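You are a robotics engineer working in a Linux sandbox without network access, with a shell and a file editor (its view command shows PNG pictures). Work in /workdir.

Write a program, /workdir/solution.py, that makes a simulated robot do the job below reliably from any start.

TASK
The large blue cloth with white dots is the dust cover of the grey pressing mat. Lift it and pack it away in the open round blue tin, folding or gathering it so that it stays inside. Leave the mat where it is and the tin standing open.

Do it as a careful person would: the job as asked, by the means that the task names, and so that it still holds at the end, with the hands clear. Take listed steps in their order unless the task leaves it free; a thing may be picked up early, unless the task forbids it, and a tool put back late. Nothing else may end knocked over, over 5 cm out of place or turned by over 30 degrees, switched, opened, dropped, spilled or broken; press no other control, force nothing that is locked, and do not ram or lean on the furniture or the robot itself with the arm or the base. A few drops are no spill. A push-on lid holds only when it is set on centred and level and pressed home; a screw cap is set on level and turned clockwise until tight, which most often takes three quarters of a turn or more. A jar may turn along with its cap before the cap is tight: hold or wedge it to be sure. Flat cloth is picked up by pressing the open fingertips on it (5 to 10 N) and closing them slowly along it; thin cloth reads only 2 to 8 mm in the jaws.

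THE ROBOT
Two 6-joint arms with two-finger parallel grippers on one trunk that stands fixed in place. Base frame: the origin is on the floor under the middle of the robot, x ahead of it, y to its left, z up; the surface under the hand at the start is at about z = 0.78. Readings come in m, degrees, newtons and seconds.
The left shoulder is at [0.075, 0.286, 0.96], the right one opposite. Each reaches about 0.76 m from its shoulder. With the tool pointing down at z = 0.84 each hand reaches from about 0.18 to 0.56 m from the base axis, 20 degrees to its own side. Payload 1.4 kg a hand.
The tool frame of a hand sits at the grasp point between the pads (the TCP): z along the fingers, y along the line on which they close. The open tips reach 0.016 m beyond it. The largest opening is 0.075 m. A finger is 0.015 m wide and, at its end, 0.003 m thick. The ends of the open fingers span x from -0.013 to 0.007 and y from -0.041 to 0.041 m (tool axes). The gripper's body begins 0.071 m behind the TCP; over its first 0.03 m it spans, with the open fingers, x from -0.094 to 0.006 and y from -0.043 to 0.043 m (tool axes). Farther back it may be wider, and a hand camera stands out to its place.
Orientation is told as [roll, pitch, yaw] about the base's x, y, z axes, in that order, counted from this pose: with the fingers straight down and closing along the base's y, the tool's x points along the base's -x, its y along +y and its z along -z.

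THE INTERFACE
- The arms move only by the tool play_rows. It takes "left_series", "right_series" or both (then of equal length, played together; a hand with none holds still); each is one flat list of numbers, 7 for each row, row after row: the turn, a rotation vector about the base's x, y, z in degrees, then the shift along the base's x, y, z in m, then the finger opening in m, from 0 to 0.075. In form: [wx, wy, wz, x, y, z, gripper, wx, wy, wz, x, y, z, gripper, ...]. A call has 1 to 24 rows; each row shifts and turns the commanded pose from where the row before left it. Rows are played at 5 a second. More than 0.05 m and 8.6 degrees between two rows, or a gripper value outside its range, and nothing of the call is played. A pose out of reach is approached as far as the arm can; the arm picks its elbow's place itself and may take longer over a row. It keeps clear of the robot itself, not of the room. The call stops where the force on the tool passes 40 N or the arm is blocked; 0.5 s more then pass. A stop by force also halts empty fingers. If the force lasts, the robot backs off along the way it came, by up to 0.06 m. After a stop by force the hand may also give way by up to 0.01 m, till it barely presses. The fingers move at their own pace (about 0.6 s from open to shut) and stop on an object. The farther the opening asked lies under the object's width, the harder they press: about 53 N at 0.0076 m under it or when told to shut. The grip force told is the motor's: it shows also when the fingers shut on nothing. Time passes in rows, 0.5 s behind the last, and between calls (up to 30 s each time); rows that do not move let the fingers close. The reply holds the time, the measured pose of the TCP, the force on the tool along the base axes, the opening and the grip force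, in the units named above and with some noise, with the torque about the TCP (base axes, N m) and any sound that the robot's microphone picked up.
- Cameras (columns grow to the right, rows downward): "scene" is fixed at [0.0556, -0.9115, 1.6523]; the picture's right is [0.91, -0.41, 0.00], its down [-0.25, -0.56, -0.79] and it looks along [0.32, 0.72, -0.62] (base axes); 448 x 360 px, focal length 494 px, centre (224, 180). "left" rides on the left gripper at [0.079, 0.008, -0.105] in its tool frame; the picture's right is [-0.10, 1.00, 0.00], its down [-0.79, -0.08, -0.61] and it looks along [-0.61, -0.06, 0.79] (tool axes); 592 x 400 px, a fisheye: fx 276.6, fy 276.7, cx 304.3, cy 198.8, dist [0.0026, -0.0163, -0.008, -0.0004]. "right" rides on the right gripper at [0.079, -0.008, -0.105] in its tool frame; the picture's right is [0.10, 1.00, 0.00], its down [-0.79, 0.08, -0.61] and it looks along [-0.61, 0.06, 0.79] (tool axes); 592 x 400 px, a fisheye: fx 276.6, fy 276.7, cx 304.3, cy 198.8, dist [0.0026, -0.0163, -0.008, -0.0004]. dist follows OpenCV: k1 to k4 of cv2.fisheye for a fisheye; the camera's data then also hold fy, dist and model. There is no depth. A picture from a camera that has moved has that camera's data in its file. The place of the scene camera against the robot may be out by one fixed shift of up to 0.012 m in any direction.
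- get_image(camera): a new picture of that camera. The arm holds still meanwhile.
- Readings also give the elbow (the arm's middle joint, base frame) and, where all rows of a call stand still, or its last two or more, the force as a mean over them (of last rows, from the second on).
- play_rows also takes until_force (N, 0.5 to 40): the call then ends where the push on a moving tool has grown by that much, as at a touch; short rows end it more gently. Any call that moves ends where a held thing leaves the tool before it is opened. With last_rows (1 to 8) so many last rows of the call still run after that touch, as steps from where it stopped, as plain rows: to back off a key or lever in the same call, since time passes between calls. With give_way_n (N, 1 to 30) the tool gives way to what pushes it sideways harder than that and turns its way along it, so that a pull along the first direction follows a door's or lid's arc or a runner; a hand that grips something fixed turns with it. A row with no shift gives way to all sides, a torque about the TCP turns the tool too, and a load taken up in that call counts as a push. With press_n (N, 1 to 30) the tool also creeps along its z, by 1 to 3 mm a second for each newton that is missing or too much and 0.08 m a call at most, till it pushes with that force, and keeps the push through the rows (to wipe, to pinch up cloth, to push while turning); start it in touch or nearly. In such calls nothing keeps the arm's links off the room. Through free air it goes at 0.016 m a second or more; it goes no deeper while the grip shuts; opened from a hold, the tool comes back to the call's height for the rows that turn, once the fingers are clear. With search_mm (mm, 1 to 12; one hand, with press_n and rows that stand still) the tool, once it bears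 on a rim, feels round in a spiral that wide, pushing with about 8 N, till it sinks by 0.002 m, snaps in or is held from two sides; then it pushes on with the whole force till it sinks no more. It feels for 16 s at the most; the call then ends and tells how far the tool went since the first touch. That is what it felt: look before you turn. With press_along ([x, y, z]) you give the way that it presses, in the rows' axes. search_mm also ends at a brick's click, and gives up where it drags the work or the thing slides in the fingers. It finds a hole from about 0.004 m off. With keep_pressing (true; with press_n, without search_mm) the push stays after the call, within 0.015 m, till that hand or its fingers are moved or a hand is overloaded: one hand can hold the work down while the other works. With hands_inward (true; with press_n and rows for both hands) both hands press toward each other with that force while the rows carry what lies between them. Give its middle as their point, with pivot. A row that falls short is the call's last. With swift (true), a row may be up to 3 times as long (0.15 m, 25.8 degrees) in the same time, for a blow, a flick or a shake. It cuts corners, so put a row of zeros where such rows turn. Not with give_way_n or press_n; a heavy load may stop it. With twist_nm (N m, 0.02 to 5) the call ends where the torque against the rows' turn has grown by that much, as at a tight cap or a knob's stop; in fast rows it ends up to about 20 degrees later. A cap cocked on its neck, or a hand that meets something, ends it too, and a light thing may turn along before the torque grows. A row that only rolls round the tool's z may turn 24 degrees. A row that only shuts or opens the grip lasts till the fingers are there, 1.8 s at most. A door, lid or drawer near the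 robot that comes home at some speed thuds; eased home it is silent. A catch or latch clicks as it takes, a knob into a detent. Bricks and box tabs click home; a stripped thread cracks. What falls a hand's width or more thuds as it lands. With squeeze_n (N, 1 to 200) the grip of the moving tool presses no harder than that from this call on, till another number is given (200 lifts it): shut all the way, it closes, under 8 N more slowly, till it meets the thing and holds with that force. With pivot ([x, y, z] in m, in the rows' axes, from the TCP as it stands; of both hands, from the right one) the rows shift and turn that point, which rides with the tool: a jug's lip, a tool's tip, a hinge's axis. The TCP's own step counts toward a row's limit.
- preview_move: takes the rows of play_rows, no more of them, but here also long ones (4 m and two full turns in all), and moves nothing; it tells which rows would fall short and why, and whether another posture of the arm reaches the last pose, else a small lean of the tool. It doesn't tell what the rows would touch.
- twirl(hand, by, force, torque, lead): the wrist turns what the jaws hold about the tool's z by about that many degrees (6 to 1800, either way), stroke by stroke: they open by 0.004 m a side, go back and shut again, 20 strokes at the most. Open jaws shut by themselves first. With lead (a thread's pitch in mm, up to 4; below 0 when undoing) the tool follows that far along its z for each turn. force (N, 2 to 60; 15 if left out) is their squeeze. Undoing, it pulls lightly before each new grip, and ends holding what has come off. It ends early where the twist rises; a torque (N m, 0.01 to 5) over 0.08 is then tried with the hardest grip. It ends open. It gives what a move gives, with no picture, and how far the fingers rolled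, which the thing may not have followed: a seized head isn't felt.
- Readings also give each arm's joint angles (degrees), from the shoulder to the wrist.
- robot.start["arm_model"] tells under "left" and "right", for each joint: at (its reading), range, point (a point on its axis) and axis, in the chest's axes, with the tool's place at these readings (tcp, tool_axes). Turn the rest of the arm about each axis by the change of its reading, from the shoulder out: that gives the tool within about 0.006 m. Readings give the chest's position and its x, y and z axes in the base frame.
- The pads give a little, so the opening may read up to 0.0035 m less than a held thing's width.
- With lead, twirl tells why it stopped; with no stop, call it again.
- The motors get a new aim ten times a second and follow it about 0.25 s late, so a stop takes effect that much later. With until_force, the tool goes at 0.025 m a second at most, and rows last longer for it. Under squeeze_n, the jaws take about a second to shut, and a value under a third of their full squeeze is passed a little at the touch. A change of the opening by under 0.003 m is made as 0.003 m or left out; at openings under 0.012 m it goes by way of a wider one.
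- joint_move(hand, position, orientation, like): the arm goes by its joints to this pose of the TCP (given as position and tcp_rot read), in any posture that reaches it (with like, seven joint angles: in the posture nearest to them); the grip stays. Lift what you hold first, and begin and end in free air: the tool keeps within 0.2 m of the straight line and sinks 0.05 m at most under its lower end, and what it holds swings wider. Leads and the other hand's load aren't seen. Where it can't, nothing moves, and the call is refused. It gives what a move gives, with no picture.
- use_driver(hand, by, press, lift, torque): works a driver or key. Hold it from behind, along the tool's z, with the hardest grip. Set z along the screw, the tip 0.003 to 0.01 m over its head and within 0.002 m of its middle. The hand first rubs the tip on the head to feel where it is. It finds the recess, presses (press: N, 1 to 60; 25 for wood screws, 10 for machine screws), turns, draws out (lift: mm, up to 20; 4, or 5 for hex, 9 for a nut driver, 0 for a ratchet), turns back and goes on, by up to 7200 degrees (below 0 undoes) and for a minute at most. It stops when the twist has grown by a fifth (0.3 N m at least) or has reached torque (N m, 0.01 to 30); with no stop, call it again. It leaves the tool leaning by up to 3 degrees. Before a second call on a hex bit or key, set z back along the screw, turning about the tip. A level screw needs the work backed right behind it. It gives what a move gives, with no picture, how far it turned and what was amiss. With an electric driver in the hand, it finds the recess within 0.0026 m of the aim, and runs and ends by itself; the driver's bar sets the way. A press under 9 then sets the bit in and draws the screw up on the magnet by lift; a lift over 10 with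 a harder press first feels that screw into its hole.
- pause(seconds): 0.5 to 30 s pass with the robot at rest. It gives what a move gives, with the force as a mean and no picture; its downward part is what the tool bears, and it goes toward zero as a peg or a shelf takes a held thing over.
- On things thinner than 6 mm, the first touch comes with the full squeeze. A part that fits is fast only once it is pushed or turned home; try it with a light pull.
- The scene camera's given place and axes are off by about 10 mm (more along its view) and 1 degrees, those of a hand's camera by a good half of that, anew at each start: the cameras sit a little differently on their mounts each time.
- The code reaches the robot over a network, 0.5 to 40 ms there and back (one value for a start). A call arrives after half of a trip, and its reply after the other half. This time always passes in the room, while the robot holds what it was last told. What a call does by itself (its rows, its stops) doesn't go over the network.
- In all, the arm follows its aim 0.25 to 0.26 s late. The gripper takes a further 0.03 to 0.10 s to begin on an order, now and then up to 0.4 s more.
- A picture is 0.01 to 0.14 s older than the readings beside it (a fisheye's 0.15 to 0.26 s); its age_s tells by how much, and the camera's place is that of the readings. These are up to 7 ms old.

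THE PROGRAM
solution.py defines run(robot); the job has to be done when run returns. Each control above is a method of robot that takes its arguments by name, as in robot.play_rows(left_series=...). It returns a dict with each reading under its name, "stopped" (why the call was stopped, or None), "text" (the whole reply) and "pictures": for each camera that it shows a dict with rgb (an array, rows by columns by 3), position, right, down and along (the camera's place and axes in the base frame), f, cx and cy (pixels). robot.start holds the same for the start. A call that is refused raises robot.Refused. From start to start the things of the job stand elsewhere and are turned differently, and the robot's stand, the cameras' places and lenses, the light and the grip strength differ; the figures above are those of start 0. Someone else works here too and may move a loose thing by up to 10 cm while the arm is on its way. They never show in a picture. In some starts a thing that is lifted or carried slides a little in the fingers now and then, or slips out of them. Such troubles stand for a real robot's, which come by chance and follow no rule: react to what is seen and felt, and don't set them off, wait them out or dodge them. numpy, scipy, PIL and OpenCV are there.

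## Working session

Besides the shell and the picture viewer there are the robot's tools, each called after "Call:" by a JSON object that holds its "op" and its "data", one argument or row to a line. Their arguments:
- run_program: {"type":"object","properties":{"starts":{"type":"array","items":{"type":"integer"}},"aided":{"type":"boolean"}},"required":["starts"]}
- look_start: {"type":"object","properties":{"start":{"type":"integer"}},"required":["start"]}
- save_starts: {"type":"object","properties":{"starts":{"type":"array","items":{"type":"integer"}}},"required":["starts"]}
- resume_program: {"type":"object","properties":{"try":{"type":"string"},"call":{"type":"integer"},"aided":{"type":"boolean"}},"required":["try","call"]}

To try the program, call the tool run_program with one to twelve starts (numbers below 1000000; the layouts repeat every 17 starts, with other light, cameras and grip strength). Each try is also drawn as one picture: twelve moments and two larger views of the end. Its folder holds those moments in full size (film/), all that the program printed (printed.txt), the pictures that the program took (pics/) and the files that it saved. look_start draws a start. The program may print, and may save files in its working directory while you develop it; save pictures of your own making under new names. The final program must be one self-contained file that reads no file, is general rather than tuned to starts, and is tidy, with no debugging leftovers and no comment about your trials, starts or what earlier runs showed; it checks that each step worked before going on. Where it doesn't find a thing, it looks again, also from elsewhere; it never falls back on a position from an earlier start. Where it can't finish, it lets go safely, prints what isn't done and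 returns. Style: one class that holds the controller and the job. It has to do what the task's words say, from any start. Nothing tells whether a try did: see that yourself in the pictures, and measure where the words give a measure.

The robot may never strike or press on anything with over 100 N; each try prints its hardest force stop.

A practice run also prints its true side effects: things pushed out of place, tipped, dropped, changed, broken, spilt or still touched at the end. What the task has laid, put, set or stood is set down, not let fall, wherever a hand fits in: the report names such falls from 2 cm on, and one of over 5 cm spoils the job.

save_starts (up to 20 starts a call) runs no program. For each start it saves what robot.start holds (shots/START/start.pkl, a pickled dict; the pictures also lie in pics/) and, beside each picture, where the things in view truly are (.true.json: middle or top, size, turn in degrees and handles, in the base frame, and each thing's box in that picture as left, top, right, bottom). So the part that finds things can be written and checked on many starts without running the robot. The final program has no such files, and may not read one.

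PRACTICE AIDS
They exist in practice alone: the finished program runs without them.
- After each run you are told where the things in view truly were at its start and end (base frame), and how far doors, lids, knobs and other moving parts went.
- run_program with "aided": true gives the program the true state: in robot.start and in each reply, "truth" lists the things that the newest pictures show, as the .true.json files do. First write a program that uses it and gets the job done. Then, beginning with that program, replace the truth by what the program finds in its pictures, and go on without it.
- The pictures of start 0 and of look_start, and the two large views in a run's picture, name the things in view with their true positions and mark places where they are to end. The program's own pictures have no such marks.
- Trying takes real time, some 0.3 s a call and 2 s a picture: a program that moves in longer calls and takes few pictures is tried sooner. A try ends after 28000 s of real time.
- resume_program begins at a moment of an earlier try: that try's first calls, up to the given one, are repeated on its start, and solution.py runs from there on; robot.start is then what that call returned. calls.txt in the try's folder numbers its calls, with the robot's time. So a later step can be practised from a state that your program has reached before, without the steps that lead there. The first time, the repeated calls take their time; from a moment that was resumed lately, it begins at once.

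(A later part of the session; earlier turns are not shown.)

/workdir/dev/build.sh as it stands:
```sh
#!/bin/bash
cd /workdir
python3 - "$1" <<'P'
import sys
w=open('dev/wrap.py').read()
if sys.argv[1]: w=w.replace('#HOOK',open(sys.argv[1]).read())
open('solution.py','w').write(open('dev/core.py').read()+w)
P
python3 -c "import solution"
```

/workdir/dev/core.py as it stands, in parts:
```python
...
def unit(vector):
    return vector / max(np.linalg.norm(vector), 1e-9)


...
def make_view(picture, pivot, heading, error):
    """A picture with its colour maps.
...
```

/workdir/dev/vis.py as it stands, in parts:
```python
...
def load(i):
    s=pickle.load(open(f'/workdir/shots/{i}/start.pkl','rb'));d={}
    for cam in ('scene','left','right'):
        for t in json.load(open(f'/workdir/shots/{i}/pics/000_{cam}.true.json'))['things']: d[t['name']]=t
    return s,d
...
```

```bash
cd /workdir && sed -n '60,260p' runs/012_start9/dbg.txt | cut -c1-230 | grep -v "fit_tin\|blue_share" | head -150; cat runs/012_start9/calls.txt | sed -n '55,100p' | cut -c1-120
```

```text
      hanging_length 0.180
off [ 0.0339 -0.0089]
30 wind_in<carry_in       r t=61.7 p=[ 0.5285 -0.1933  1.0306] e=[-2.  2. -9.] rot=[0.0, -26.2, 13.1] F=[-2.5, 0.1, -3.3] op=0.0022 ff=46.7 
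31 wind_in<carry_in       r t=65.2 p=[ 0.5287 -0.1962  0.8697] e=[-2. -1. -0.] rot=[-0.1, -7.9, 12.7] F=[5.7, 1.6, 1.4] op=0.0022 ff=46.6 
32 set_down<carry_in      r t=66.4 p=[ 0.4906 -0.1892  0.8426] e=[ 1. -1. -2.] rot=[0.0, -8.0, 14.4] F=[8.3, 1.7, 0.2] op=0.0022 ff=47.0 
33 set_down<carry_in      r t=67.8 p=[ 0.4915 -0.1892  0.8142] e=[ 2. -1.  9.] rot=[0.0, -9.0, 14.4] F=[0.4, -0.2, 3.0] op=0.0022 ff=46.6 
34 set_grip<set_down      r t=68.7 p=[ 0.4904 -0.1896  0.8115] e=[ 1. -1.  6.] rot=[0.0, -8.6, 14.4] F=[-1.9, -0.6, 1.4] op=0.0301 ff=0.0 
35 rise<set_down          r t=70.0 p=[ 0.4867 -0.1915  0.8926] e=[-3. -3. -7.] rot=[0.0, -7.1, 14.3] F=[1.3, 0.4, -2.2] op=0.0301 ff=0.1 
36 reach_in<pat           r t=73.0 p=[ 0.4956 -0.1935  0.9018] e=[-2.  1.  2.] rot=[-0.6, -16.9, 93.8] F=[-7.3, -1.5, -2.5] op=0.055 ff=0.1 
37   pic left cloth [0.511, -0.205, 0.805] top 0.845 (0.024 0.788) (0.056 0.784) (0.065 0.797) (0.064 0.781) tin [0.499, -0.192] -105.0
38 reach_in<pat           r t=75.3 p=[ 0.4993 -0.193   0.8106] e=[2. 1. 9.] rot=[-1.1, -16.9, 93.9] F=[0.9, 0.2, 4.4] op=0.055 ff=0.0 
39 rise<pat               r t=76.6 p=[ 0.4939 -0.1961  0.8896] e=[ -4.  -2. -10.] rot=[0.9, -16.6, 93.3] F=[-4.4, -0.9, -2.4] op=0.055 ff=0.1 
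40 view_tin<survey        r t=78.2 p=[ 0.5121 -0.2238  0.9236] e=[-2. -1. -6.] rot=[-5.4, -18.7, 111.5] F=[-1.6, 0.2, -1.2] op=0.0749 ff=0.0 
41   pic right cloth [0.511, -0.204, 0.803] top 0.842 (0.024 0.788) (0.055 0.785) (0.064 0.797) (0.064 0.781) tin [0.499, -0.192] -105.0
42 view_tin<survey        r t=84.3 p=[ 0.457 -0.197  0.925] e=[-1. -1. -5.] rot=[0.3, -19.1, 14.8] F=[5.3, 1.5, -0.1] op=0.0749 ff=0.1 
43   pic right cloth [0.511, -0.204, 0.803] top 0.842 (0.024 0.788) (0.055 0.785) (0.064 0.797) (0.064 0.781) tin [0.499, -0.192] -105.0
44 view_tin<survey        r t=88.7 p=[ 0.4925 -0.1482  0.9327] e=[-1. -2.  3.] rot=[6.2, -18.6, -82.4] F=[-3.7, -1.6, -1.1] op=0.0749 ff=0.0 
45   pic right cloth [0.511, -0.204, 0.803] top 0.842 (0.024 0.788) (0.055 0.785) (0.064 0.797) (0.064 0.781) tin [0.499, -0.192] -105.0
      round_the_rim ####2002111469999999999999999999999999999873041###211302050223131313####
      round_the_rim 2##########358999999999999999999999755486424441238978762#####30202022120
      round_the_rim ############59999999999999999999999989986563369999999952######212232220#
      overhanging_side -15
46 reach_in<tuck          r t=91.8 p=[ 0.5161 -0.19    0.8959] e=[-2.  0. -4.] rot=[-0.8, -16.8, -16.3] F=[6.3, 2.0, 1.6] op=0.04 ff=0.0 
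47   pic left cloth [0.511, -0.204, 0.803] top 0.842 (0.024 0.788) (0.055 0.785) (0.064 0.797) (0.064 0.781) tin [0.499, -0.192] -105.0
48 reach_in<tuck          r t=94.3 p=[ 0.5158 -0.1903  0.8099] e=[-2. -0. 18.] rot=[-0.2, -17.6, -16.3] F=[-1.3, -0.3, 6.8] op=0.0397 ff=0.1 
49 set_grip<tuck          r t=97.1 p=[ 0.5183 -0.19    0.808 ] e=[ 0.  0. 16.] rot=[0.5, -17.8, -16.3] F=[-2.6, -0.8, 5.9] op=0.0035 ff=51.1 
50 rise<tuck              r t=98.0 p=[ 0.5123 -0.1915  0.8181] e=[-6. -1. -7.] rot=[-0.5, -16.1, -16.0] F=[0.7, 0.0, -1.5] op=0.0035 ff=50.7 
51 tuck                   r t=99.7 p=[ 0.465  -0.1768  0.8208] e=[ 3. -2. -4.] rot=[0.3, -17.4, -13.1] F=[9.1, 2.4, -1.4] op=0.0035 ff=50.8 
52 tuck                   r t=100.6 p=[ 0.4667 -0.175   0.8138] e=[5. 0. 9.] rot=[0.9, -18.4, -13.2] F=[0.0, -0.4, 2.4] op=0.0035 ff=50.2 
53 set_grip<tuck          r t=106.2 p=[ 0.4663 -0.1752  0.8134] e=[ 4. -0.  8.] rot=[0.8, -18.3, -13.0] F=[-1.2, -0.1, 1.7] op=0.0304 ff=0.0 
54 rise<tuck              r t=107.5 p=[ 0.4579 -0.1774  0.891 ] e=[-4. -2. -9.] rot=[-0.5, -16.2, -12.6] F=[0.3, -0.6, -4.5] op=0.0304 ff=0.0 
55 reach_in<pat           r t=110.5 p=[ 0.4923 -0.1921  0.9017] e=[-1. -0.  2.] rot=[-0.9, -17.1, 64.4] F=[-0.9, 0.3, 0.8] op=0.0554 ff=0.0 
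56   pic left cloth [0.481, -0.196, 0.804] top 0.837 (0.028 0.787) (0.056 0.785) (0.059 0.785) (0.081 0.799) tin [0.499, -0.192] -105.0
57 reach_in<pat           r t=112.8 p=[ 0.4942 -0.192   0.8103] e=[ 1. -0.  8.] rot=[-1.2, -17.2, 64.4] F=[1.4, 0.7, 2.5] op=0.0554 ff=0.1 
58 rise<pat               r t=114.2 p=[ 0.4898 -0.1935  0.8915] e=[-3. -2. -9.] rot=[0.4, -16.1, 64.0] F=[-1.8, 0.9, -3.0] op=0.0554 ff=0.1 
59 view_tin<survey        r t=116.7 p=[ 0.5121 -0.2215  0.9249] e=[-1. -1. -5.] rot=[-5.2, -18.8, 111.6] F=[5.3, 0.9, 0.4] op=0.0749 ff=0.0 
60   pic right cloth [0.482, -0.196, 0.801] top 0.835 (0.028 0.787) (0.056 0.785) (0.061 0.786) (0.087 0.811) tin [0.499, -0.192] -105.0
61 view_tin<survey        r t=121.3 p=[ 0.456  -0.1971  0.9255] e=[-2. -2. -5.] rot=[0.1, -19.2, 14.7] F=[0.9, -1.1, -0.5] op=0.0749 ff=0.1 
62   pic right cloth [0.482, -0.196, 0.801] top 0.835 (0.028 0.787) (0.056 0.785) (0.061 0.786) (0.087 0.811) tin [0.499, -0.192] -105.0
63 view_tin<survey        r t=125.8 p=[ 0.4928 -0.1475  0.9321] e=[-0. -3.  2.] rot=[6.1, -18.7, -82.2] F=[-1.2, -1.4, -0.3] op=0.0749 ff=0.1 
64   pic right cloth [0.482, -0.196, 0.801] top 0.835 (0.028 0.787) (0.056 0.785) (0.061 0.786) (0.087 0.811) tin [0.499, -0.192] -105.0
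      round_the_rim 51###0##0023213555568999999999998799986745545465645799799736245064254463
      round_the_rim 312223322312153468666799998768783446465367537469999999999999999999998751
      round_the_rim 212#####2137587683543642226558437988875466576574589999999999999999999523
      overhanging_side 20
65 reach_in<tuck          r t=130.0 p=[ 0.5172 -0.1808  0.902 ] e=[-2. -1.  2.] rot=[-0.1, -17.3, 20.0] F=[-8.9, -1.5, -0.8] op=0.04 ff=0.2 
66   pic left cloth [0.482, -0.196, 0.801] top 0.835 (0.028 0.787) (0.056 0.785) (0.061 0.786) (0.087 0.811) tin [0.499, -0.192] -105.0
67 reach_in<tuck          r t=132.7 p=[ 0.5213 -0.1808  0.8078] e=[ 2. -1. 16.] rot=[-0.2, -17.6, 20.0] F=[0.7, 0.6, 6.9] op=0.04 ff=0.0 
68 set_grip<tuck          r t=135.2 p=[ 0.5233 -0.1778  0.8074] e=[ 4.  2. 15.] rot=[0.2, -18.4, 20.4] F=[-2.5, 0.6, 5.4] op=0.0019 ff=51.3 
69 rise<tuck              r t=136.2 p=[ 0.5191 -0.1794  0.8175] e=[-0.  0. -8.] rot=[0.3, -16.8, 20.3] F=[-1.1, 0.8, -1.8] op=0.0019 ff=50.3 
70 tuck                   r t=137.9 p=[ 0.478  -0.1948  0.8253] e=[13.  5.  0.] rot=[0.0, -20.1, 19.9] F=[1.4, 1.3, -0.9] op=0.0019 ff=50.4 
71 tuck                   r t=138.9 p=[ 0.4782 -0.1946  0.8175] e=[13.  5. 12.] rot=[0.0, -20.5, 19.9] F=[1.2, 0.8, 3.8] op=0.0019 ff=50.7 
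72 set_grip<tuck          r t=139.8 p=[ 0.4725 -0.1964  0.8145] e=[8. 3. 9.] rot=[0.1, -19.0, 19.8] F=[-0.8, 0.3, 1.9] op=0.0298 ff=0.0 
73 rise<tuck              r t=141.2 p=[ 0.4604 -0.1994  0.8933] e=[-4.  0. -7.] rot=[0.4, -15.9, 19.7] F=[-0.9, 0.2, -3.3] op=0.0298 ff=0.0 
74 reach_in<pat           r t=144.2 p=[ 0.4922 -0.1828  0.9027] e=[-2. -3.  3.] rot=[0.4, -16.6, -59.2] F=[-9.0, -3.2, -2.5] op=0.055 ff=0.2 
75   pic left cloth [0.451, -0.211, 0.801] top 0.843 (0.028 0.788) (0.056 0.785) (0.060 0.787) (0.074 0.843) tin [0.468, -0.206] -105.0
## pack: the tin has been moved
76 set_grip<let_go        r t=145.5 p=[ 0.4927 -0.1828  0.903 ] e=[-2. -3.  3.] rot=[0.4, -16.9, -59.1] F=[-3.8, -1.2, 0.0] op=0.04 ff=0.0 
77 view_tin<survey        r t=147.3 p=[ 0.4636 -0.1641  0.9279] e=[ 1. -2. -2.] rot=[3.2, -19.0, -82.4] F=[4.2, 0.5, 1.2] op=0.0749 ff=0.0 
78   pic right cloth [0.451, -0.211, 0.801] top 0.843 (0.028 0.788) (0.056 0.785) (0.060 0.787) (0.074 0.843) tin [0.468, -0.206] -105.0
79 view_tin<survey        r t=151.7 p=[ 0.4249 -0.2135  0.9267] e=[-1. -2. -3.] rot=[-0.3, -19.4, 13.5] F=[1.6, 1.1, -0.5] op=0.0749 ff=0.0 
80   pic right cloth [0.451, -0.211, 0.801] top 0.843 (0.028 0.788) (0.056 0.785) (0.060 0.787) (0.074 0.843) tin [0.468, -0.206] -105.0
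81 view_tin<survey        r t=156.1 p=[ 0.4827 -0.24    0.9327] e=[ 2. -1.  3.] rot=[-4.4, -19.1, 109.7] F=[-0.5, 0.2, 0.0] op=0.0749 ff=0.0 
82   pic right cloth [0.451, -0.211, 0.801] top 0.843 (0.028 0.788) (0.056 0.785) (0.060 0.787) (0.074 0.843) tin [0.468, -0.206] -105.0
      round_the_rim 1##124357573313602555543067535558997666446456453369998866789999999999985
      round_the_rim 42##54599999999999999999999988963025537332637459999999999999999999999985
      round_the_rim 7200#4799999999999999999999998798899986755545465555884599943154453543576
      overhanging_side 15
83 reach_in<tuck          r t=160.2 p=[ 0.4859 -0.2001  0.9026] e=[-1. -3.  3.] rot=[0.3, -17.2, 15.0] F=[-4.3, -1.8, -0.6] op=0.04 ff=0.0 
84   pic left cloth [0.451, -0.211, 0.801] top 0.843 (0.028 0.788) (0.056 0.785) (0.060 0.787) (0.074 0.843) tin [0.468, -0.206] -105.0
85 reach_in<tuck          r t=162.7 p=[ 0.49   -0.1985  0.8087] e=[ 3. -1. 17.] rot=[0.1, -17.6, 14.9] F=[-2.4, -0.6, 7.2] op=0.0397 ff=0.0 
86 set_grip<tuck          r t=173.8 p=[ 0.4921 -0.195   0.8072] e=[ 5.  2. 15.] rot=[0.4, -18.4, 15.2] F=[-2.9, -0.7, 4.5] op=0.0029 ff=8.4 
87 rise<tuck              r t=174.8 p=[ 0.4849 -0.1972  0.8154] e=[ -2.   0. -10.] rot=[0.4, -16.3, 15.2] F=[0.3, 0.6, -3.4] op=0.0026 ff=8.4 
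88 tuck                   r t=176.4 p=[ 0.4547 -0.2055  0.8311] e=[24.  7.  6.] rot=[0.1, -22.0, 15.1] F=[6.1, 2.7, -0.2] op=0.0026 ff=8.4 
89 tuck                   r t=177.3 p=[ 0.4512 -0.2065  0.8185] e=[20.  6. 13.] rot=[0.1, -21.9, 15.0] F=[1.0, 0.7, 3.6] op=0.0026 ff=8.2 
90 set_grip<tuck          r t=178.3 p=[ 0.4397 -0.2094  0.8135] e=[9. 3. 8.] rot=[0.2, -19.5, 15.0] F=[-0.7, -0.1, 2.2] op=0.0294 ff=0.1 
91 rise<tuck              r t=179.6 p=[ 0.4282 -0.2123  0.8936] e=[-3.  0. -6.] rot=[0.3, -16.2, 15.0] F=[-0.8, -0.4, -2.2] op=0.0298 ff=0.1 
92 reach_in<pat           r t=182.6 p=[ 0.4619 -0.1985  0.9014] e=[-0. -3.  1.] rot=[0.1, -16.9, -63.9] F=[-9.3, -3.0, -1.9] op=0.0547 ff=0.0 
93   pic left cloth [0.43, -0.219, 0.802] top 0.843 (0.032 0.788) (0.057 0.785) (0.064 0.784) (0.071 0.843) tin [0.449, -0.212] -105.0
## pack: the tin has been moved
94 set_grip<let_go        r t=183.8 p=[ 0.4619 -0.1971  0.9009] e=[-0. -1.  1.] rot=[0.0, -16.9, -63.7] F=[-3.8, -1.5, -0.1] op=0.0397 ff=0.0 
95 view_tin<survey        r t=185.6 p=[ 0.445  -0.1715  0.9263] e=[ 1. -2. -4.] rot=[3.0, -19.0, -82.2] F=[2.5, 0.7, 0.3] op=0.0746 ff=0.1 
96   pic right cloth [0.43, -0.219, 0.802] top 0.843 (0.032 0.788) (0.057 0.785) (0.064 0.784) (0.071 0.843) tin [0.449, -0.212] -105.0
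97 view_tin<survey        r t=189.9 p=[ 0.4079 -0.2205  0.9271] e=[ 1. -2. -3.] rot=[-0.2, -19.4, 13.2] F=[0.2, 0.8, -0.9] op=0.0746 ff=0.0 
98   pic right cloth [0.43, -0.219, 0.802] top 0.843 (0.032 0.788) (0.057 0.785) (0.064 0.784) (0.071 0.843) tin [0.449, -0.212] -105.0
99 view_tin<survey        r t=194.3 p=[ 0.4632 -0.246   0.9315] e=[1. 0. 1.] rot=[-4.1, -19.3, 108.6] F=[2.7, 1.3, 0.6] op=0.0746 ff=0.0 
100   pic right cloth [0.43, -0.219, 0.802] top 0.843 (0.032 0.788) (0.057 0.785) (0.064 0.784) (0.071 0.843) tin [0.449, -0.212] -105.0
      round_the_rim #20444765634524674364164338757677896565455465563477543344799999999999631
      round_the_rim 0##546999999999999999999999999962246456478547445599996436999999999999754
      round_the_rim 222138999999999999999999999997887999974356556565698456663763642334568514
      overhanging_side 5
101 reach_in<tuck          r t=198.4 p=[ 0.4666 -0.2084  0.9004] e=[-2. -2.  0.] rot=[0.2, -16.9, 4.6] F=[-7.4, -3.1, -1.8] op=0.0397 ff=0.0 
102   pic left cloth [0.43, -0.219, 0.802] top 0.843 (0.032 0.788) (0.057 0.785) (0.064 0.784) (0.071 0.843) tin [0.449, -0.212] -105.0
103 reach_in<tuck          r t=200.9 p=[ 0.4728 -0.2058  0.8071] e=[ 4.  1. 15.] rot=[0.4, -18.0, 4.6] F=[1.1, -0.5, 7.9] op=0.0397 ff=0.2 
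104 set_grip<tuck          r t=208.0 p=[ 0.4749 -0.2031  0.8072] e=[ 6.  4. 15.] rot=[0.9, -18.7, 4.5] F=[-3.5, -0.7, 7.0] op=0.0026 ff=11.3 
105 rise<tuck              r t=209.1 p=[ 0.4713 -0.2037  0.8194] e=[ 2.  3. -6.] rot=[0.4, -17.4, 4.7] F=[7.2, 0.7, -2.8] op=0.0026 ff=9.7 
106 tuck                   r t=210.7 p=[ 0.415  -0.2118  0.825 ] e=[ 4. -0. -0.] rot=[0.2, -17.7, 5.6] F=[5.7, 1.6, -0.3] op=0.0026 ff=10.8 
107 tuck                   r t=211.6 p=[ 0.4175 -0.2101  0.8132] e=[6. 2. 8.] rot=[0.3, -18.9, 5.6] F=[2.4, 0.9, 3.8] op=0.0026 ff=10.3 
108 set_grip<tuck          r t=212.6 p=[ 0.4174 -0.2101  0.813 ] e=[6. 2. 8.] rot=[0.2, -18.9, 5.7] F=[-0.2, 0.1, 4.0] op=0.0304 ff=0.0 
109 rise<tuck              r t=213.9 p=[ 0.407  -0.2128  0.8926] e=[-4. -1. -7.] rot=[-0.3, -16.0, 5.8] F=[-1.0, 0.3, -2.5] op=0.0304 ff=0.0 
110 reach_in<pat           r t=216.9 p=[ 0.444  -0.2174  0.902 ] e=[-2. -1.  2.] rot=[-0.6, -16.9, 83.9] F=[-5.4, -0.1, -1.1] op=0.0544 ff=0.0 
111   pic left cloth [0.421, -0.218, 0.803] top 0.84 (0.050 0.785) (0.056 0.785) (0.063 0.785) (0.063 0.799) tin [0.446, -0.213] -105.0
112 reach_in<pat           r t=219.2 p=[ 0.447  -0.2165  0.8085] e=[1. 0. 6.] rot=[-0.9, -17.0, 84.0] F=[0.3, 0.0, 2.4] op=0.0544 ff=0.0 
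113 rise<pat               r t=220.5 p=[ 0.444  -0.2168  0.893 ] e=[-2. -0. -7.] rot=[0.8, -16.5, 83.6] F=[-1.7, 0.1, -2.4] op=0.0544 ff=0.0 
114 view_tin<survey        r t=222.5 p=[ 0.461  -0.2458  0.9293] e=[-2. -0. -1.] rot=[-3.6, -18.9, 108.9] F=[-4.1, -0.3, -1.9] op=0.0749 ff=0.1 
115   pic right cloth [0.422, -0.217, 0.801] top 0.836 (0.050 0.785) (0.056 0.785) (0.064 0.785) (0.063 0.809) tin [0.446, -0.213] -105.0
116 view_tin<survey        r t=227.0 p=[ 0.4079 -0.2193  0.9272] e=[-0. -2. -3.] rot=[0.0, -19.4, 13.4] F=[4.6, -0.2, 1.3] op=0.0749 ff=0.0 
117   pic right cloth [0.422, -0.217, 0.801] top 0.836 (0.050 0.785) (0.056 0.785) (0.064 0.785) (0.063 0.809) tin [0.446, -0.213] -105.0
118 view_tin<survey        r t=231.6 p=[ 0.4442 -0.1706  0.9317] e=[-0. -2.  2.] rot=[3.8, -19.3, -82.3] F=[2.1, -0.1, 0.9] op=0.0749 ff=0.1 
119   pic right cloth [0.422, -0.217, 0.801] top 0.836 (0.050 0.785) (0.056 0.785) (0.064 0.785) (0.063 0.809) tin [0.446, -0.213] -105.0
      round_the_rim 999999999999999999999999999987447899976744657544575784576747999999999999
      round_the_rim 999999999999999999999999999668878833566263335236989999999999999999999999
      round_the_rim 999999999999977353145444210667878886565355463442489987889999999999999999
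      overhanging_side False
120 set_grip<let_go        r t=233.0 p=[ 0.4433 -0.1702  0.9313] e=[-1. -2.  1.] rot=[3.6, -19.3, -82.2] F=[-3.0, -2.2, -0.4] op=0.04 ff=0.1 
121 withdraw               r t=236.6 p=[ 0.3018 -0.3019  1.0201] e=[ 2. -2.  0.] rot=[-0.4, -9.7, -0.2] F=[0.8, 1.2, 0.2] op=0.04 ff=0.0 
## The cloth is packed in the tin.
55 110.5 s play_rows
56 110.5 s get_image
57 112.8 s play_rows
58 114.2 s play_rows
59 116.7 s play_rows
60 116.8 s get_image
61 121.3 s play_rows
62 121.3 s get_image
63 125.8 s play_rows
64 125.8 s get_image
65 130.0 s play_rows
66 130.0 s get_image
67 132.7 s play_rows
68 135.2 s play_rows
69 136.2 s play_rows
70 137.9 s play_rows
71 138.9 s play_rows
72 139.8 s play_rows
73 141.2 s play_rows
74 144.2 s play_rows
75 144.2 s get_image
76 145.5 s play_rows
77 147.3 s play_rows
78 147.3 s get_image
79 151.7 s play_rows
80 151.7 s get_image
81 156.1 s play_rows
82 156.1 s get_image
83 160.2 s play_rows
84 160.2 s get_image
85 162.7 s play_rows
86 173.8 s play_rows
87 174.8 s play_rows
88 176.4 s play_rows
89 177.3 s play_rows
90 178.3 s play_rows
91 179.6 s play_rows
92 182.6 s play_rows
93 182.6 s get_image
94 183.8 s play_rows
95 185.6 s play_rows
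96 185.6 s get_image
97 189.9 s play_rows
98 189.9 s get_image
99 194.3 s play_rows
100 194.3 s get_image
```

```bash
cd /workdir && bash dev/build.sh && tail -12 solution.py
```

```text
_trace('round_the_rim', lambda r: ''.join('#' if j else str(min(int(x*1000),9)) for x,j in zip(*r)))
_trace('overhanging_side', lambda r: r is not None and round(np.degrees(np.arctan2(r[1],r[0]))))
_print = print
def print(*a): _dbg('##', *a); _print(*a)
Job = ClothPacker
#HOOK
def run(robot):
    p = _Proxy(robot); p.job = Job(p)
    try: p.job.run()
    except Exception: _dbg(_tb.format_exc()); raise
    finally:
        _pk.dump(_LOG, open('log.pkl', 'wb')); open('dbg.txt', 'w').write('\n'.join(_DBG) + '\n')
```

Call:
{"op": "run_program", "data": {
  "starts": [17,18,19,20,21,22,23,24],
  "aided": true
}}

```text
start 17: the program ran to its end; ended at 103 s after 58 calls; force stops 0; side effects: none; picture: runs/013_start17/film.png
truly, at the start (base frame, m): dotted tie cloth middle [0.525, 0.077, 0.793], its own corners [[0.375, 0.194, 0.793], [0.379, -0.029, 0.793], [0.659, -0.028, 0.793], [0.656, 0.194, 0.796]], 100% lying open; biscuit tin middle [0.44, -0.302, 0.805], turned 94.0 degrees; pressing mat middle [0.54, 0.08, 0.786], turned -90.0 degrees; paper ball middle [0.275, 0.39, 0.792], turned -38.0 degrees
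truly, at the end (base frame, m): dotted tie cloth middle [0.428, -0.302, 0.8], its own corners [[0.4, -0.254, 0.804], [0.416, -0.345, 0.789], [0.446, -0.297, 0.785], [0.498, -0.307, 0.789]], 19% lying open; biscuit tin middle [0.44, -0.302, 0.805], turned 94.0 degrees; paper ball middle [0.275, 0.39, 0.792], turned -38.0 degrees; pressing mat middle [0.54, 0.08, 0.786], turned -90.0 degrees; steel washer middle [0.669, -0.39, 0.782], turned 120.0 degrees
truly, parts that move: iron heat dial turns from 0 (shut) to 270 (open) degrees: 0 at the start, 0 to 0 on the way, 0 at the end
The cloth is packed in the tin.

start 18: the program ran to its end; ended at 102 s after 58 calls; force stops 0; side effects: none; picture: runs/013_start18/film.png
truly, at the start (base frame, m): dotted tie cloth middle [0.574, 0.027, 0.793], its own corners [[0.425, 0.144, 0.793], [0.429, -0.079, 0.793], [0.709, -0.078, 0.793], [0.705, 0.144, 0.796]], 100% lying open; biscuit tin middle [0.457, -0.3, 0.805], turned 66.0 degrees; paper ball middle [0.325, 0.34, 0.792], turned -38.0 degrees; pressing mat middle [0.59, 0.03, 0.786], turned -90.0 degrees; paper ball middle [0.396, 0.412, 0.789], turned -83.0 degrees
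truly, at the end (base frame, m): dotted tie cloth middle [0.455, -0.303, 0.799], its own corners [[0.417, -0.254, 0.803], [0.404, -0.334, 0.788], [0.45, -0.33, 0.784], [0.502, -0.273, 0.784]], 20% lying open; biscuit tin middle [0.457, -0.3, 0.805], turned 66.0 degrees; paper ball middle [0.325, 0.34, 0.792], turned -38.0 degrees; pressing mat middle [0.59, 0.03, 0.786], turned -90.0 degrees; paper ball middle [0.396, 0.412, 0.789], turned -83.0 degrees
truly, parts that move: iron heat dial turns from 0 (shut) to 270 (open) degrees: 0 at the start, 0 to 0 on the way, 0 at the end
The cloth is packed in the tin.

start 19: the program ran to its end; ended at 98 s after 56 calls; force stops 0; side effects: none; picture: runs/013_start19/film.png
truly, at the start (base frame, m): dotted tie cloth middle [0.575, 0.077, 0.793], its own corners [[0.425, 0.194, 0.793], [0.429, -0.029, 0.793], [0.709, -0.028, 0.793], [0.706, 0.194, 0.796]], 100% lying open; biscuit tin middle [0.479, -0.26, 0.805], turned 31.0 degrees; paper ball middle [0.325, 0.39, 0.792], turned -38.0 degrees; paper ball middle [0.396, 0.462, 0.789], turned -83.0 degrees; pressing mat middle [0.59, 0.08, 0.786], turned -90.0 degrees
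truly, at the end (base frame, m): dotted tie cloth middle [0.469, -0.26, 0.797], its own corners [[0.468, -0.205, 0.791], [0.442, -0.313, 0.784], [0.454, -0.257, 0.784], [0.476, -0.226, 0.784]], 19% lying open; biscuit tin middle [0.479, -0.26, 0.805], turned 31.0 degrees; paper ball middle [0.325, 0.39, 0.792], turned -38.0 degrees
truly, parts that move: iron heat dial turns from 0 (shut) to 270 (open) degrees: 0 at the start, 0 to 0 on the way, 0 at the end
The cloth is packed in the tin.

start 20: the program ran to its end; ended at 108 s after 57 calls; force stops 0; side effects: none; picture: runs/013_start20/film.png
truly, at the start (base frame, m): dotted tie cloth middle [0.574, 0.027, 0.793], its own corners [[0.425, 0.144, 0.793], [0.429, -0.079, 0.793], [0.709, -0.078, 0.793], [0.705, 0.144, 0.796]], 100% lying open; biscuit tin middle [0.446, -0.392, 0.805], turned -86.0 degrees; paper ball middle [0.325, 0.34, 0.792], turned -38.0 degrees; pressing mat middle [0.59, 0.03, 0.786], turned -90.0 degrees; paper ball middle [0.396, 0.412, 0.789], turned -83.0 degrees
truly, at the end (base frame, m): dotted tie cloth middle [0.438, -0.389, 0.798], its own corners [[0.411, -0.339, 0.785], [0.436, -0.418, 0.797], [0.455, -0.373, 0.784], [0.459, -0.392, 0.785]], 20% lying open; biscuit tin middle [0.446, -0.392, 0.805], turned -86.0 degrees; paper ball middle [0.325, 0.34, 0.792], turned -38.0 degrees
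truly, parts that move: iron heat dial turns from 0 (shut) to 270 (open) degrees: 0 at the start, 0 to 0 on the way, 0 at the end
The cloth is packed in the tin.

start 21: the program ran to its end; ended at 104 s after 56 calls; force stops 0; side effects: none; picture: runs/013_start21/film.png
truly, at the start (base frame, m): dotted tie cloth middle [0.574, 0.027, 0.793], its own corners [[0.425, 0.144, 0.793], [0.429, -0.079, 0.793], [0.709, -0.078, 0.793], [0.705, 0.144, 0.796]], 100% lying open; biscuit tin middle [0.509, -0.251, 0.805], turned -9.0 degrees; paper ball middle [0.325, 0.34, 0.792], turned -38.0 degrees; pressing mat middle [0.59, 0.03, 0.786], turned -90.0 degrees; paper ball middle [0.396, 0.412, 0.789], turned -83.0 degrees
truly, at the end (base frame, m): dotted tie cloth middle [0.497, -0.246, 0.798], its own corners [[0.474, -0.198, 0.784], [0.457, -0.288, 0.784], [0.517, -0.282, 0.787], [0.531, -0.226, 0.784]], 20% lying open; biscuit tin middle [0.509, -0.251, 0.805], turned -9.0 degrees; paper ball middle [0.325, 0.34, 0.792], turned -38.0 degrees; pressing mat middle [0.59, 0.03, 0.786], turned -90.0 degrees; paper ball middle [0.396, 0.412, 0.789], turned -83.0 degrees
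truly, parts that move: iron heat dial turns from 0 (shut) to 270 (open) degrees: 0 at the start, 0 to 0 on the way, 0 at the end
The cloth is packed in the tin.

start 22: the program ran to its end; ended at 77 s after 46 calls; force stops 0; side effects: none; picture: runs/013_start22/film.png
truly, at the start (base frame, m): dotted tie cloth middle [0.524, 0.027, 0.793], its own corners [[0.375, 0.144, 0.793], [0.379, -0.079, 0.793], [0.659, -0.078, 0.793], [0.655, 0.144, 0.796]], 100% lying open; biscuit tin middle [0.428, -0.312, 0.805], turned 103.0 degrees; paper ball middle [0.275, 0.34, 0.792], turned -38.0 degrees; pressing mat middle [0.54, 0.03, 0.786], turned -90.0 degrees; paper ball middle [0.346, 0.412, 0.789], turned -83.0 degrees
truly, at the end (base frame, m): dotted tie cloth middle [0.524, 0.027, 0.793], its own corners [[0.375, 0.144, 0.793], [0.379, -0.079, 0.793], [0.659, -0.078, 0.793], [0.655, 0.144, 0.796]], 100% lying open; biscuit tin middle [0.428, -0.312, 0.805], turned 103.0 degrees; paper ball middle [0.275, 0.34, 0.792], turned -38.0 degrees; pressing mat middle [0.54, 0.03, 0.786], turned -90.0 degrees; paper ball middle [0.346, 0.412, 0.789], turned -83.0 degrees
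prepare: the tin can't be measured from above
prepare: the tin can't be measured from above
prepare: the tin can't be measured from above
Not done: the cloth is not packed in the tin (the tin can't be measured from above).

start 23: the program ran to its end; ended at 101 s after 56 calls; force stops 0; side effects: none; picture: runs/013_start23/film.png
truly, at the start (base frame, m): dotted tie cloth middle [0.574, 0.027, 0.793], its own corners [[0.425, 0.144, 0.793], [0.429, -0.079, 0.793], [0.709, -0.078, 0.793], [0.705, 0.144, 0.796]], 100% lying open; biscuit tin middle [0.516, -0.251, 0.805], turned 55.0 degrees; paper ball middle [0.325, 0.34, 0.792], turned -38.0 degrees; pressing mat middle [0.59, 0.03, 0.786], turned -90.0 degrees; paper ball middle [0.396, 0.412, 0.789], turned -83.0 degrees
truly, at the end (base frame, m): dotted tie cloth middle [0.508, -0.258, 0.799], its own corners [[0.517, -0.286, 0.785], [0.478, -0.265, 0.784], [0.519, -0.282, 0.786], [0.496, -0.241, 0.784]], 19% lying open; biscuit tin middle [0.516, -0.251, 0.805], turned 55.0 degrees; paper ball middle [0.325, 0.34, 0.792], turned -38.0 degrees; paper ball middle [0.396, 0.412, 0.789], turned -83.0 degrees; pressing mat middle [0.59, 0.03, 0.786], turned -90.0 degrees
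truly, parts that move: iron heat dial turns from 0 (shut) to 270 (open) degrees: 0 at the start, 0 to 0 on the way, 0 at the end
The cloth is packed in the tin.

start 24: the program ran to its end; ended at 111 s after 60 calls; force stops 0; side effects: none; picture: runs/013_start24/film.png
truly, at the start (base frame, m): dotted tie cloth middle [0.574, 0.027, 0.793], its own corners [[0.425, 0.144, 0.793], [0.429, -0.079, 0.793], [0.709, -0.078, 0.793], [0.705, 0.144, 0.796]], 100% lying open; biscuit tin middle [0.539, -0.36, 0.805], turned 79.0 degrees; paper ball middle [0.325, 0.34, 0.792], turned -38.0 degrees; paper ball middle [0.396, 0.412, 0.789], turned -83.0 degrees; pressing mat middle [0.59, 0.03, 0.786], turned -90.0 degrees
truly, at the end (base frame, m): dotted tie cloth middle [0.535, -0.362, 0.798], its own corners [[0.524, -0.339, 0.789], [0.479, -0.378, 0.785], [0.562, -0.393, 0.784], [0.598, -0.339, 0.784]], 21% lying open; biscuit tin middle [0.539, -0.36, 0.805], turned 79.0 degrees; paper ball middle [0.325, 0.34, 0.792], turned -38.0 degrees; paper ball middle [0.396, 0.412, 0.789], turned -83.0 degrees; pressing mat middle [0.59, 0.03, 0.786], turned -90.0 degrees
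truly, parts that move: iron heat dial turns from 0 (shut) to 270 (open) degrees: 0 at the start, 0 to 0 on the way, 0 at the end
The cloth is packed in the tin.
```

```bash
cd /workdir && head -60 runs/013_start22/dbg.txt | cut -c1-200; ls runs/013_start22/pics | head -20; cat dev/tags.py
```

```text
1   pic scene cloth [0.524, 0.027, 0.793] top 0.796 (0.459 0.793) (0.238 0.793) (0.329 0.793) (0.509 0.796) tin [0.428, -0.312] 103.0
      fit_tin [ 0.4025 -0.3268] err=[-26. -15.] dz=-2 lean=[-0.1  0.9] score=0.73
      fit_tin [ 0.4898 -0.0121] err=[ 62. 300.] dz=-0 lean=[ 0.1 -0. ] score=0.48
      fit_tin [ 0.4898 -0.0121] err=[ 62. 300.] dz=-0 lean=[0.1 0. ] score=0.48
2 post_watcher<prepare   l t=5.3 p=[0.196  0.0555 1.05  ] e=[2. 1. 0.] rot=[0.0, -49.6, -60.7] F=[1.1, -0.5, 1.2] op=0.0749 ff=0.2 
3 view_tin<survey        r t=9.5 p=[ 0.4123 -0.2875  0.9331] e=[-0.  1.  3.] rot=[4.1, -19.0, -99.4] F=[-2.0, -1.3, 0.6] op=0.0749 ff=0.0 
4   pic right cloth [0.524, 0.027, 0.793] top 0.796 (0.459 0.793) (0.238 0.793) (0.329 0.793) (0.509 0.796) tin [0.428, -0.312] 103.0
      fit_tin [ 0.4322 -0.3073] err=[4. 5.] dz=-2 lean=[ 0.3 -0.8] score=0.54
      fit_tin [ 0.4322 -0.3074] err=[4. 5.] dz=-2 lean=[ 0.2 -0.8] score=0.54
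      fit_tin [ 0.4462 -0.4243] err=[  18. -112.] dz=3 lean=[0.2 0.5] score=0.11
      fit_tin [ 0.2955 -0.3386] err=[-132.  -27.] dz=-3 lean=[0.8 2.1] score=0.11
5   pic scene cloth [0.524, 0.027, 0.793] top 0.796 (0.459 0.793) (0.238 0.793) (0.329 0.793) (0.509 0.796) tin [0.428, -0.312] 103.0
      fit_tin [ 0.4025 -0.3264] err=[-25. -14.] dz=-2 lean=[-0.1  0.9] score=0.73
      fit_tin [ 0.4919 -0.0112] err=[ 64. 301.] dz=0 lean=[ 0.1 -0.1] score=0.47
      fit_tin [0.4948 0.027 ] err=[ 67. 339.] dz=0 lean=[-0.  -0.3] score=0.46
6 view_tin<survey        r t=14.2 p=[ 0.4123 -0.2874  0.933 ] e=[-0.  0.  3.] rot=[4.1, -19.0, -99.4] F=[-0.3, -0.8, 1.4] op=0.0749 ff=0.1 
7   pic right cloth [0.524, 0.027, 0.793] top 0.796 (0.459 0.793) (0.238 0.793) (0.329 0.793) (0.509 0.796) tin [0.428, -0.312] 103.0
      fit_tin [ 0.4319 -0.3075] err=[4. 4.] dz=-2 lean=[ 0.1 -0.6] score=0.55
      fit_tin [ 0.4319 -0.3074] err=[4. 5.] dz=-2 lean=[ 0.1 -0.6] score=0.55
      fit_tin [ 0.4457 -0.4259] err=[  18. -114.] dz=3 lean=[0.4 0.9] score=0.11
      fit_tin [ 0.2953 -0.3387] err=[-133.  -27.] dz=-1 lean=[0.2 2.6] score=0.11
8   pic scene cloth [0.524, 0.027, 0.793] top 0.796 (0.459 0.793) (0.238 0.793) (0.329 0.793) (0.509 0.796) tin [0.428, -0.312] 103.0
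      fit_tin [ 0.4028 -0.3264] err=[-25. -14.] dz=-2 lean=[-0.1  0.9] score=0.73
      fit_tin [ 0.4921 -0.0112] err=[ 64. 301.] dz=0 lean=[ 0.1 -0.1] score=0.47
      fit_tin [0.4801 0.0558] err=[ 52. 368.] dz=-0 lean=[0.2 0.4] score=0.47
9 view_tin<survey        r t=18.7 p=[ 0.4122 -0.2877  0.9328] e=[-1. -0.  3.] rot=[4.1, -19.0, -99.4] F=[-1.4, 0.1, 1.7] op=0.0749 ff=0.1 
10   pic right cloth [0.524, 0.027, 0.793] top 0.796 (0.459 0.793) (0.238 0.793) (0.329 0.793) (0.509 0.796) tin [0.428, -0.312] 103.0
      fit_tin [ 0.4324 -0.3074] err=[4. 5.] dz=-4 lean=[ 0.9 -1.1] score=0.54
      fit_tin [ 0.4324 -0.3073] err=[4. 5.] dz=-4 lean=[ 0.9 -1.2] score=0.54
      fit_tin [ 0.4446 -0.4282] err=[  17. -116.] dz=0 lean=[0.4 1.3] score=0.12
      fit_tin [ 0.295  -0.3396] err=[-133.  -28.] dz=-3 lean=[0.6 2.3] score=0.11
11   pic scene cloth [0.524, 0.027, 0.793] top 0.796 (0.459 0.793) (0.238 0.793) (0.329 0.793) (0.509 0.796) tin [0.428, -0.312] 103.0
      fit_tin [ 0.4027 -0.3261] err=[-25. -14.] dz=-3 lean=[-0.   0.9] score=0.73
      fit_tin [ 0.4883 -0.0128] err=[ 60. 299.] dz=0 lean=[0.  0.1] score=0.47
      fit_tin [ 0.4878 -0.0129] err=[ 60. 299.] dz=-0 lean=[0.  0.1] score=0.47
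12 view_tin<survey        r t=23.6 p=[ 0.412  -0.2876  0.9325] e=[-1. -0.  2.] rot=[4.0, -19.0, -99.4] F=[-2.6, -1.1, 0.3] op=0.0749 ff=0.1 
13   pic right cloth [0.524, 0.027, 0.793] top 0.796 (0.459 0.793) (0.238 0.793) (0.329 0.793) (0.509 0.796) tin [0.428, -0.312] 103.0
      fit_tin [ 0.4319 -0.3076] err=[4. 4.] dz=-2 lean=[ 0.1 -0.7] score=0.54
      fit_tin [ 0.4319 -0.3075] err=[4. 4.] dz=-2 lean=[ 0.1 -0.7] score=0.54
      fit_tin [ 0.4486 -0.434 ] err=[  21. -122.] dz=-2 lean=[0.  0.6] score=0.11
      fit_tin [ 0.295  -0.3391] err=[-133.  -27.] dz=-3 lean=[0.7 2.4] score=0.11
14   pic scene cloth [0.524, 0.027, 0.793] top 0.796 (0.459 0.793) (0.238 0.793) (0.329 0.793) (0.509 0.796) tin [0.428, -0.312] 103.0
      fit_tin [ 0.4026 -0.3265] err=[-25. -15.] dz=-2 lean=[-0.1  0.9] score=0.73
      fit_tin [ 0.487  -0.0129] err=[ 59. 299.] dz=-0 lean=[0.  0.1] score=0.47
      fit_tin [0.48   0.0555] err=[ 52. 367.] dz=-0 lean=[0.1 0.4] score=0.47
## prepare: the tin can't be measured from above
15 set_grip<let_go        r t=28.5 p=[ 0.412  -0.2876  0.9324] e=[-1. -0.  2.] rot=[3.9, -19.0, -99.4] F=[-2.1, -0.7, 0.3] op=0.04 ff=0.0 
16   pic scene cloth [0.524, 0.027, 0.793] top 0.796 (0.459 0.793) (0.238 0.793) (0.329 0.793) (0.509 0.796) tin [0.428, -0.312] 103.0
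      fit_tin [ 0.4026 -0.3262] err=[-25. -14.] dz=-2 lean=[-0.   0.9] score=0.73
      fit_tin [ 0.4925 -0.011 ] err=[ 65. 301.] dz=0 lean=[ 0.2 -0.1] score=0.47
      fit_tin [ 0.4927 -0.011 ] err=[ 65. 301.] dz=-0 lean=[ 0.2 -0.1] score=0.47
17 post_watcher<prepare   l t=31.4 p=[0.1955 0.0558 1.0494] e=[ 1.  1. -1.] rot=[0.0, -49.5, -60.8] F=[1.4, -0.7, 1.1] op=0.0749 ff=0.0 
18 view_tin<survey        r t=32.7 p=[ 0.4121 -0.288   0.9323] e=[-0. -1.  2.] rot=[3.9, -19.0, -99.4] F=[-3.2, -0.2, -0.4] op=0.0749 ff=0.0 
19   pic right cloth [0.524, 0.027, 0.793] top 0.796 (0.459 0.793) (0.238 0.793) (0.329 0.793) (0.509 0.796) tin [0.428, -0.312] 103.0
      fit_tin [ 0.4322 -0.3075] err=[4. 4.] dz=-3 lean=[ 0.7 -1. ] score=0.54
      fit_tin [ 0.4324 -0.3075] err=[4. 5.] dz=-3 lean=[ 0.7 -1.1] score=0.54
      fit_tin [ 0.4465 -0.431 ] err=[  18. -119.] dz=0 lean=[0.3 0.5] score=0.11
      fit_tin [ 0.2946 -0.3392] err=[-133.  -27.] dz=-2 lean=[0.7 2.7] score=0.11
20   pic scene cloth [0.524, 0.027, 0.793] top 0.796 (0.459 0.793) (0.238 0.793) (0.329 0.793) (0.509 0.796) tin [0.428, -0.312] 103.0
      fit_tin [ 0.4027 -0.3263] err=[-25. -14.] dz=-2 lean=[-0.1  0.9] score=0.73
000_left.json
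000_left.png
000_right.json
000_right.png
000_scene.json
000_scene.png
001_scene.json
001_scene.png
005_right.json
005_right.png
006_scene.json
006_scene.png
008_right.json
008_right.png
009_scene.json
009_scene.png
011_right.json
011_right.png
012_scene.json
012_scene.png
import sys,pickle,glob,cv2,numpy as np
sys.path.insert(0,'/workdir/dev')
from vis import grid
pat,sel,sc,n=sys.argv[1],sys.argv[2].split(','),float(sys.argv[3]),int(sys.argv[4])
ims=[]
for d in sorted(sum((glob.glob('/workdir/runs/'+p) for p in pat.split(',')),[])):
    for i,(tag,r) in enumerate(pickle.load(open(d+'/log.pkl','rb'))):
        for cam,p in r['pictures'].items():
            if f'{tag[4:]}/{cam}' in sel or f'*/{cam}' in sel and i:
                im=p['rgb'][:,:,::-1]
                if cam!='scene': im=im[::-1,::-1]
                else: im=np.pad(im,((20,20),(72,72),(0,0)))
                im=cv2.resize(im,None,fx=sc,fy=sc,interpolation=cv2.INTER_AREA)
                cv2.putText(im,f"{d.split('start')[-1]} {i} {tag[4:]}",(3,14),0,0.5,(0,255,255),1);ims.append(im)
cv2.imwrite('/workdir/dev/o.png',grid(ims,n))
```

View /workdir/runs/013_start22/film.png

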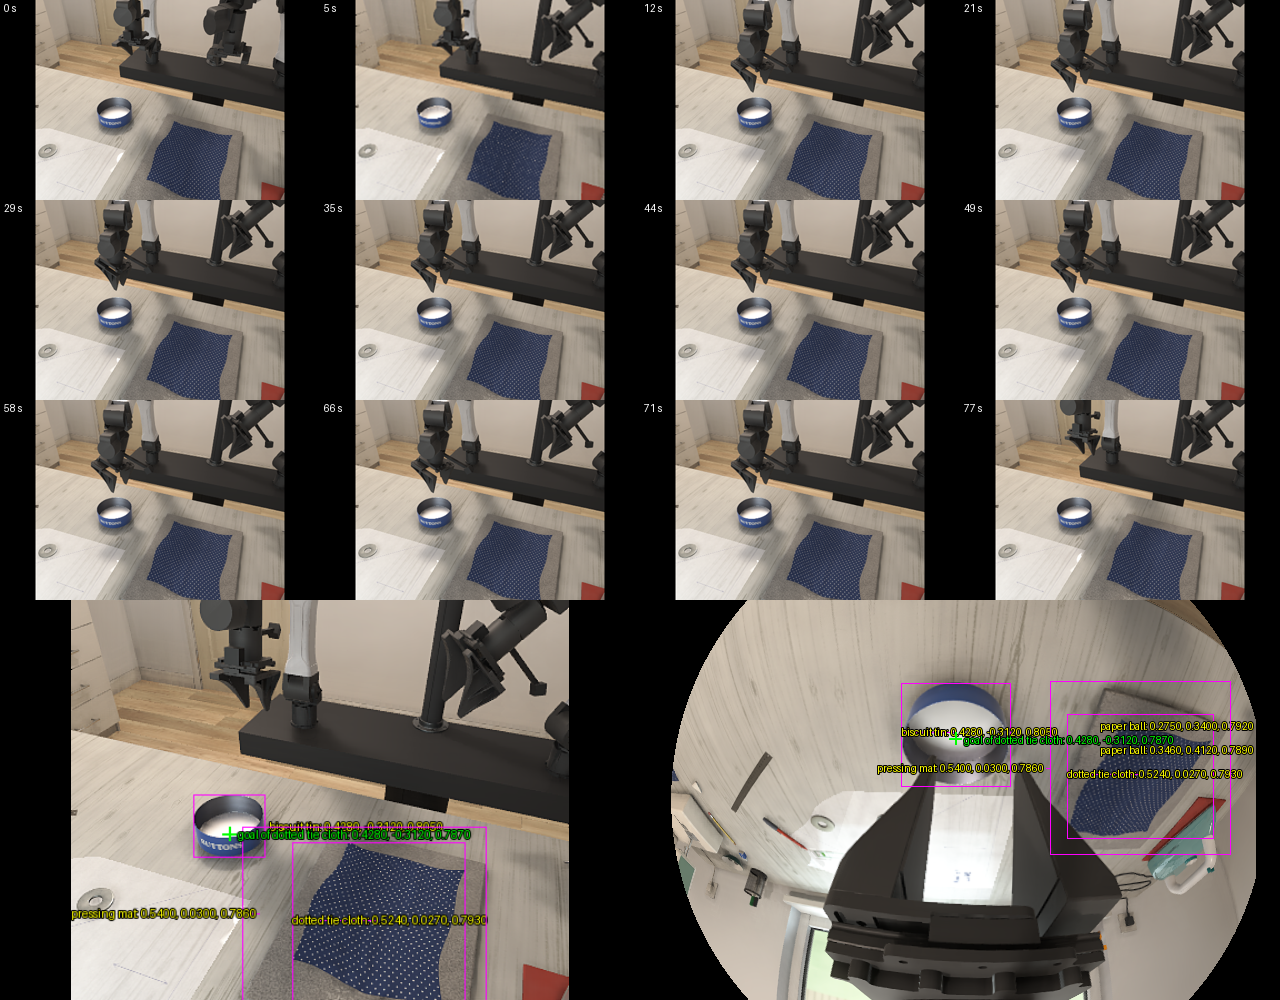

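```bash
cd /workdir && python3 - <<'P'
import cv2,numpy as np,pickle,sys
sys.path.insert(0,'dev')
import core as c
L=pickle.load(open('runs/013_start22/log.pkl','rb'))
tag,r=L[4]
p=r['pictures']['right']
tcp=np.array(r['right_position'])
v=c.make_view(p,tcp,c.unit(tcp[:2]-[0.06,-0.3]),np.zeros(5))
im=p['rgb'][:,:,::-1]
b=np.clip(v.blue*255/0.8,0,255).astype(np.uint8)
cv2.imwrite('dev/o.png',np.hstack([im,cv2.cvtColor(b,cv2.COLOR_GRAY2BGR)])[::-1,::-1])
P
grep -h "fit_tin" runs/013_*/dbg.txt | awk '{print $NF}' | sort | uniq -c | tr '\n' ' '
```

```text
     19 score=0.11       5 score=0.12       1 score=0.26       1 score=0.27       1 score=0.28       2 score=0.30       1 score=0.31       1 score=0.33       1 score=0.35       4 score=0.38       1 score=0.39       2 score=0.40       1 score=0.41       2 score=0.42       1 score=0.43       1 score=0.44       2 score=0.45       4 score=0.46      28 score=0.47       7 score=0.48       1 score=0.49       3 score=0.50      21 score=0.54      11 score=0.55       1 score=0.57       4 score=0.58       1 score=0.59       3 score=0.60       2 score=0.61       5 score=0.62       4 score=0.63       5 score=0.64       2 score=0.65       8 score=0.66       7 score=0.67       3 score=0.68       9 score=0.69       6 score=0.70       3 score=0.71       7 score=0.72      22 score=0.73      11 score=0.74       6 score=0.75       5 score=0.76       7 score=0.77       3 score=0.78       5 score=0.79       3 score=0.80       3 score=0.81       2 score=0.82       3 score=0.83       5 score=0.85       1 score=0.86 
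```

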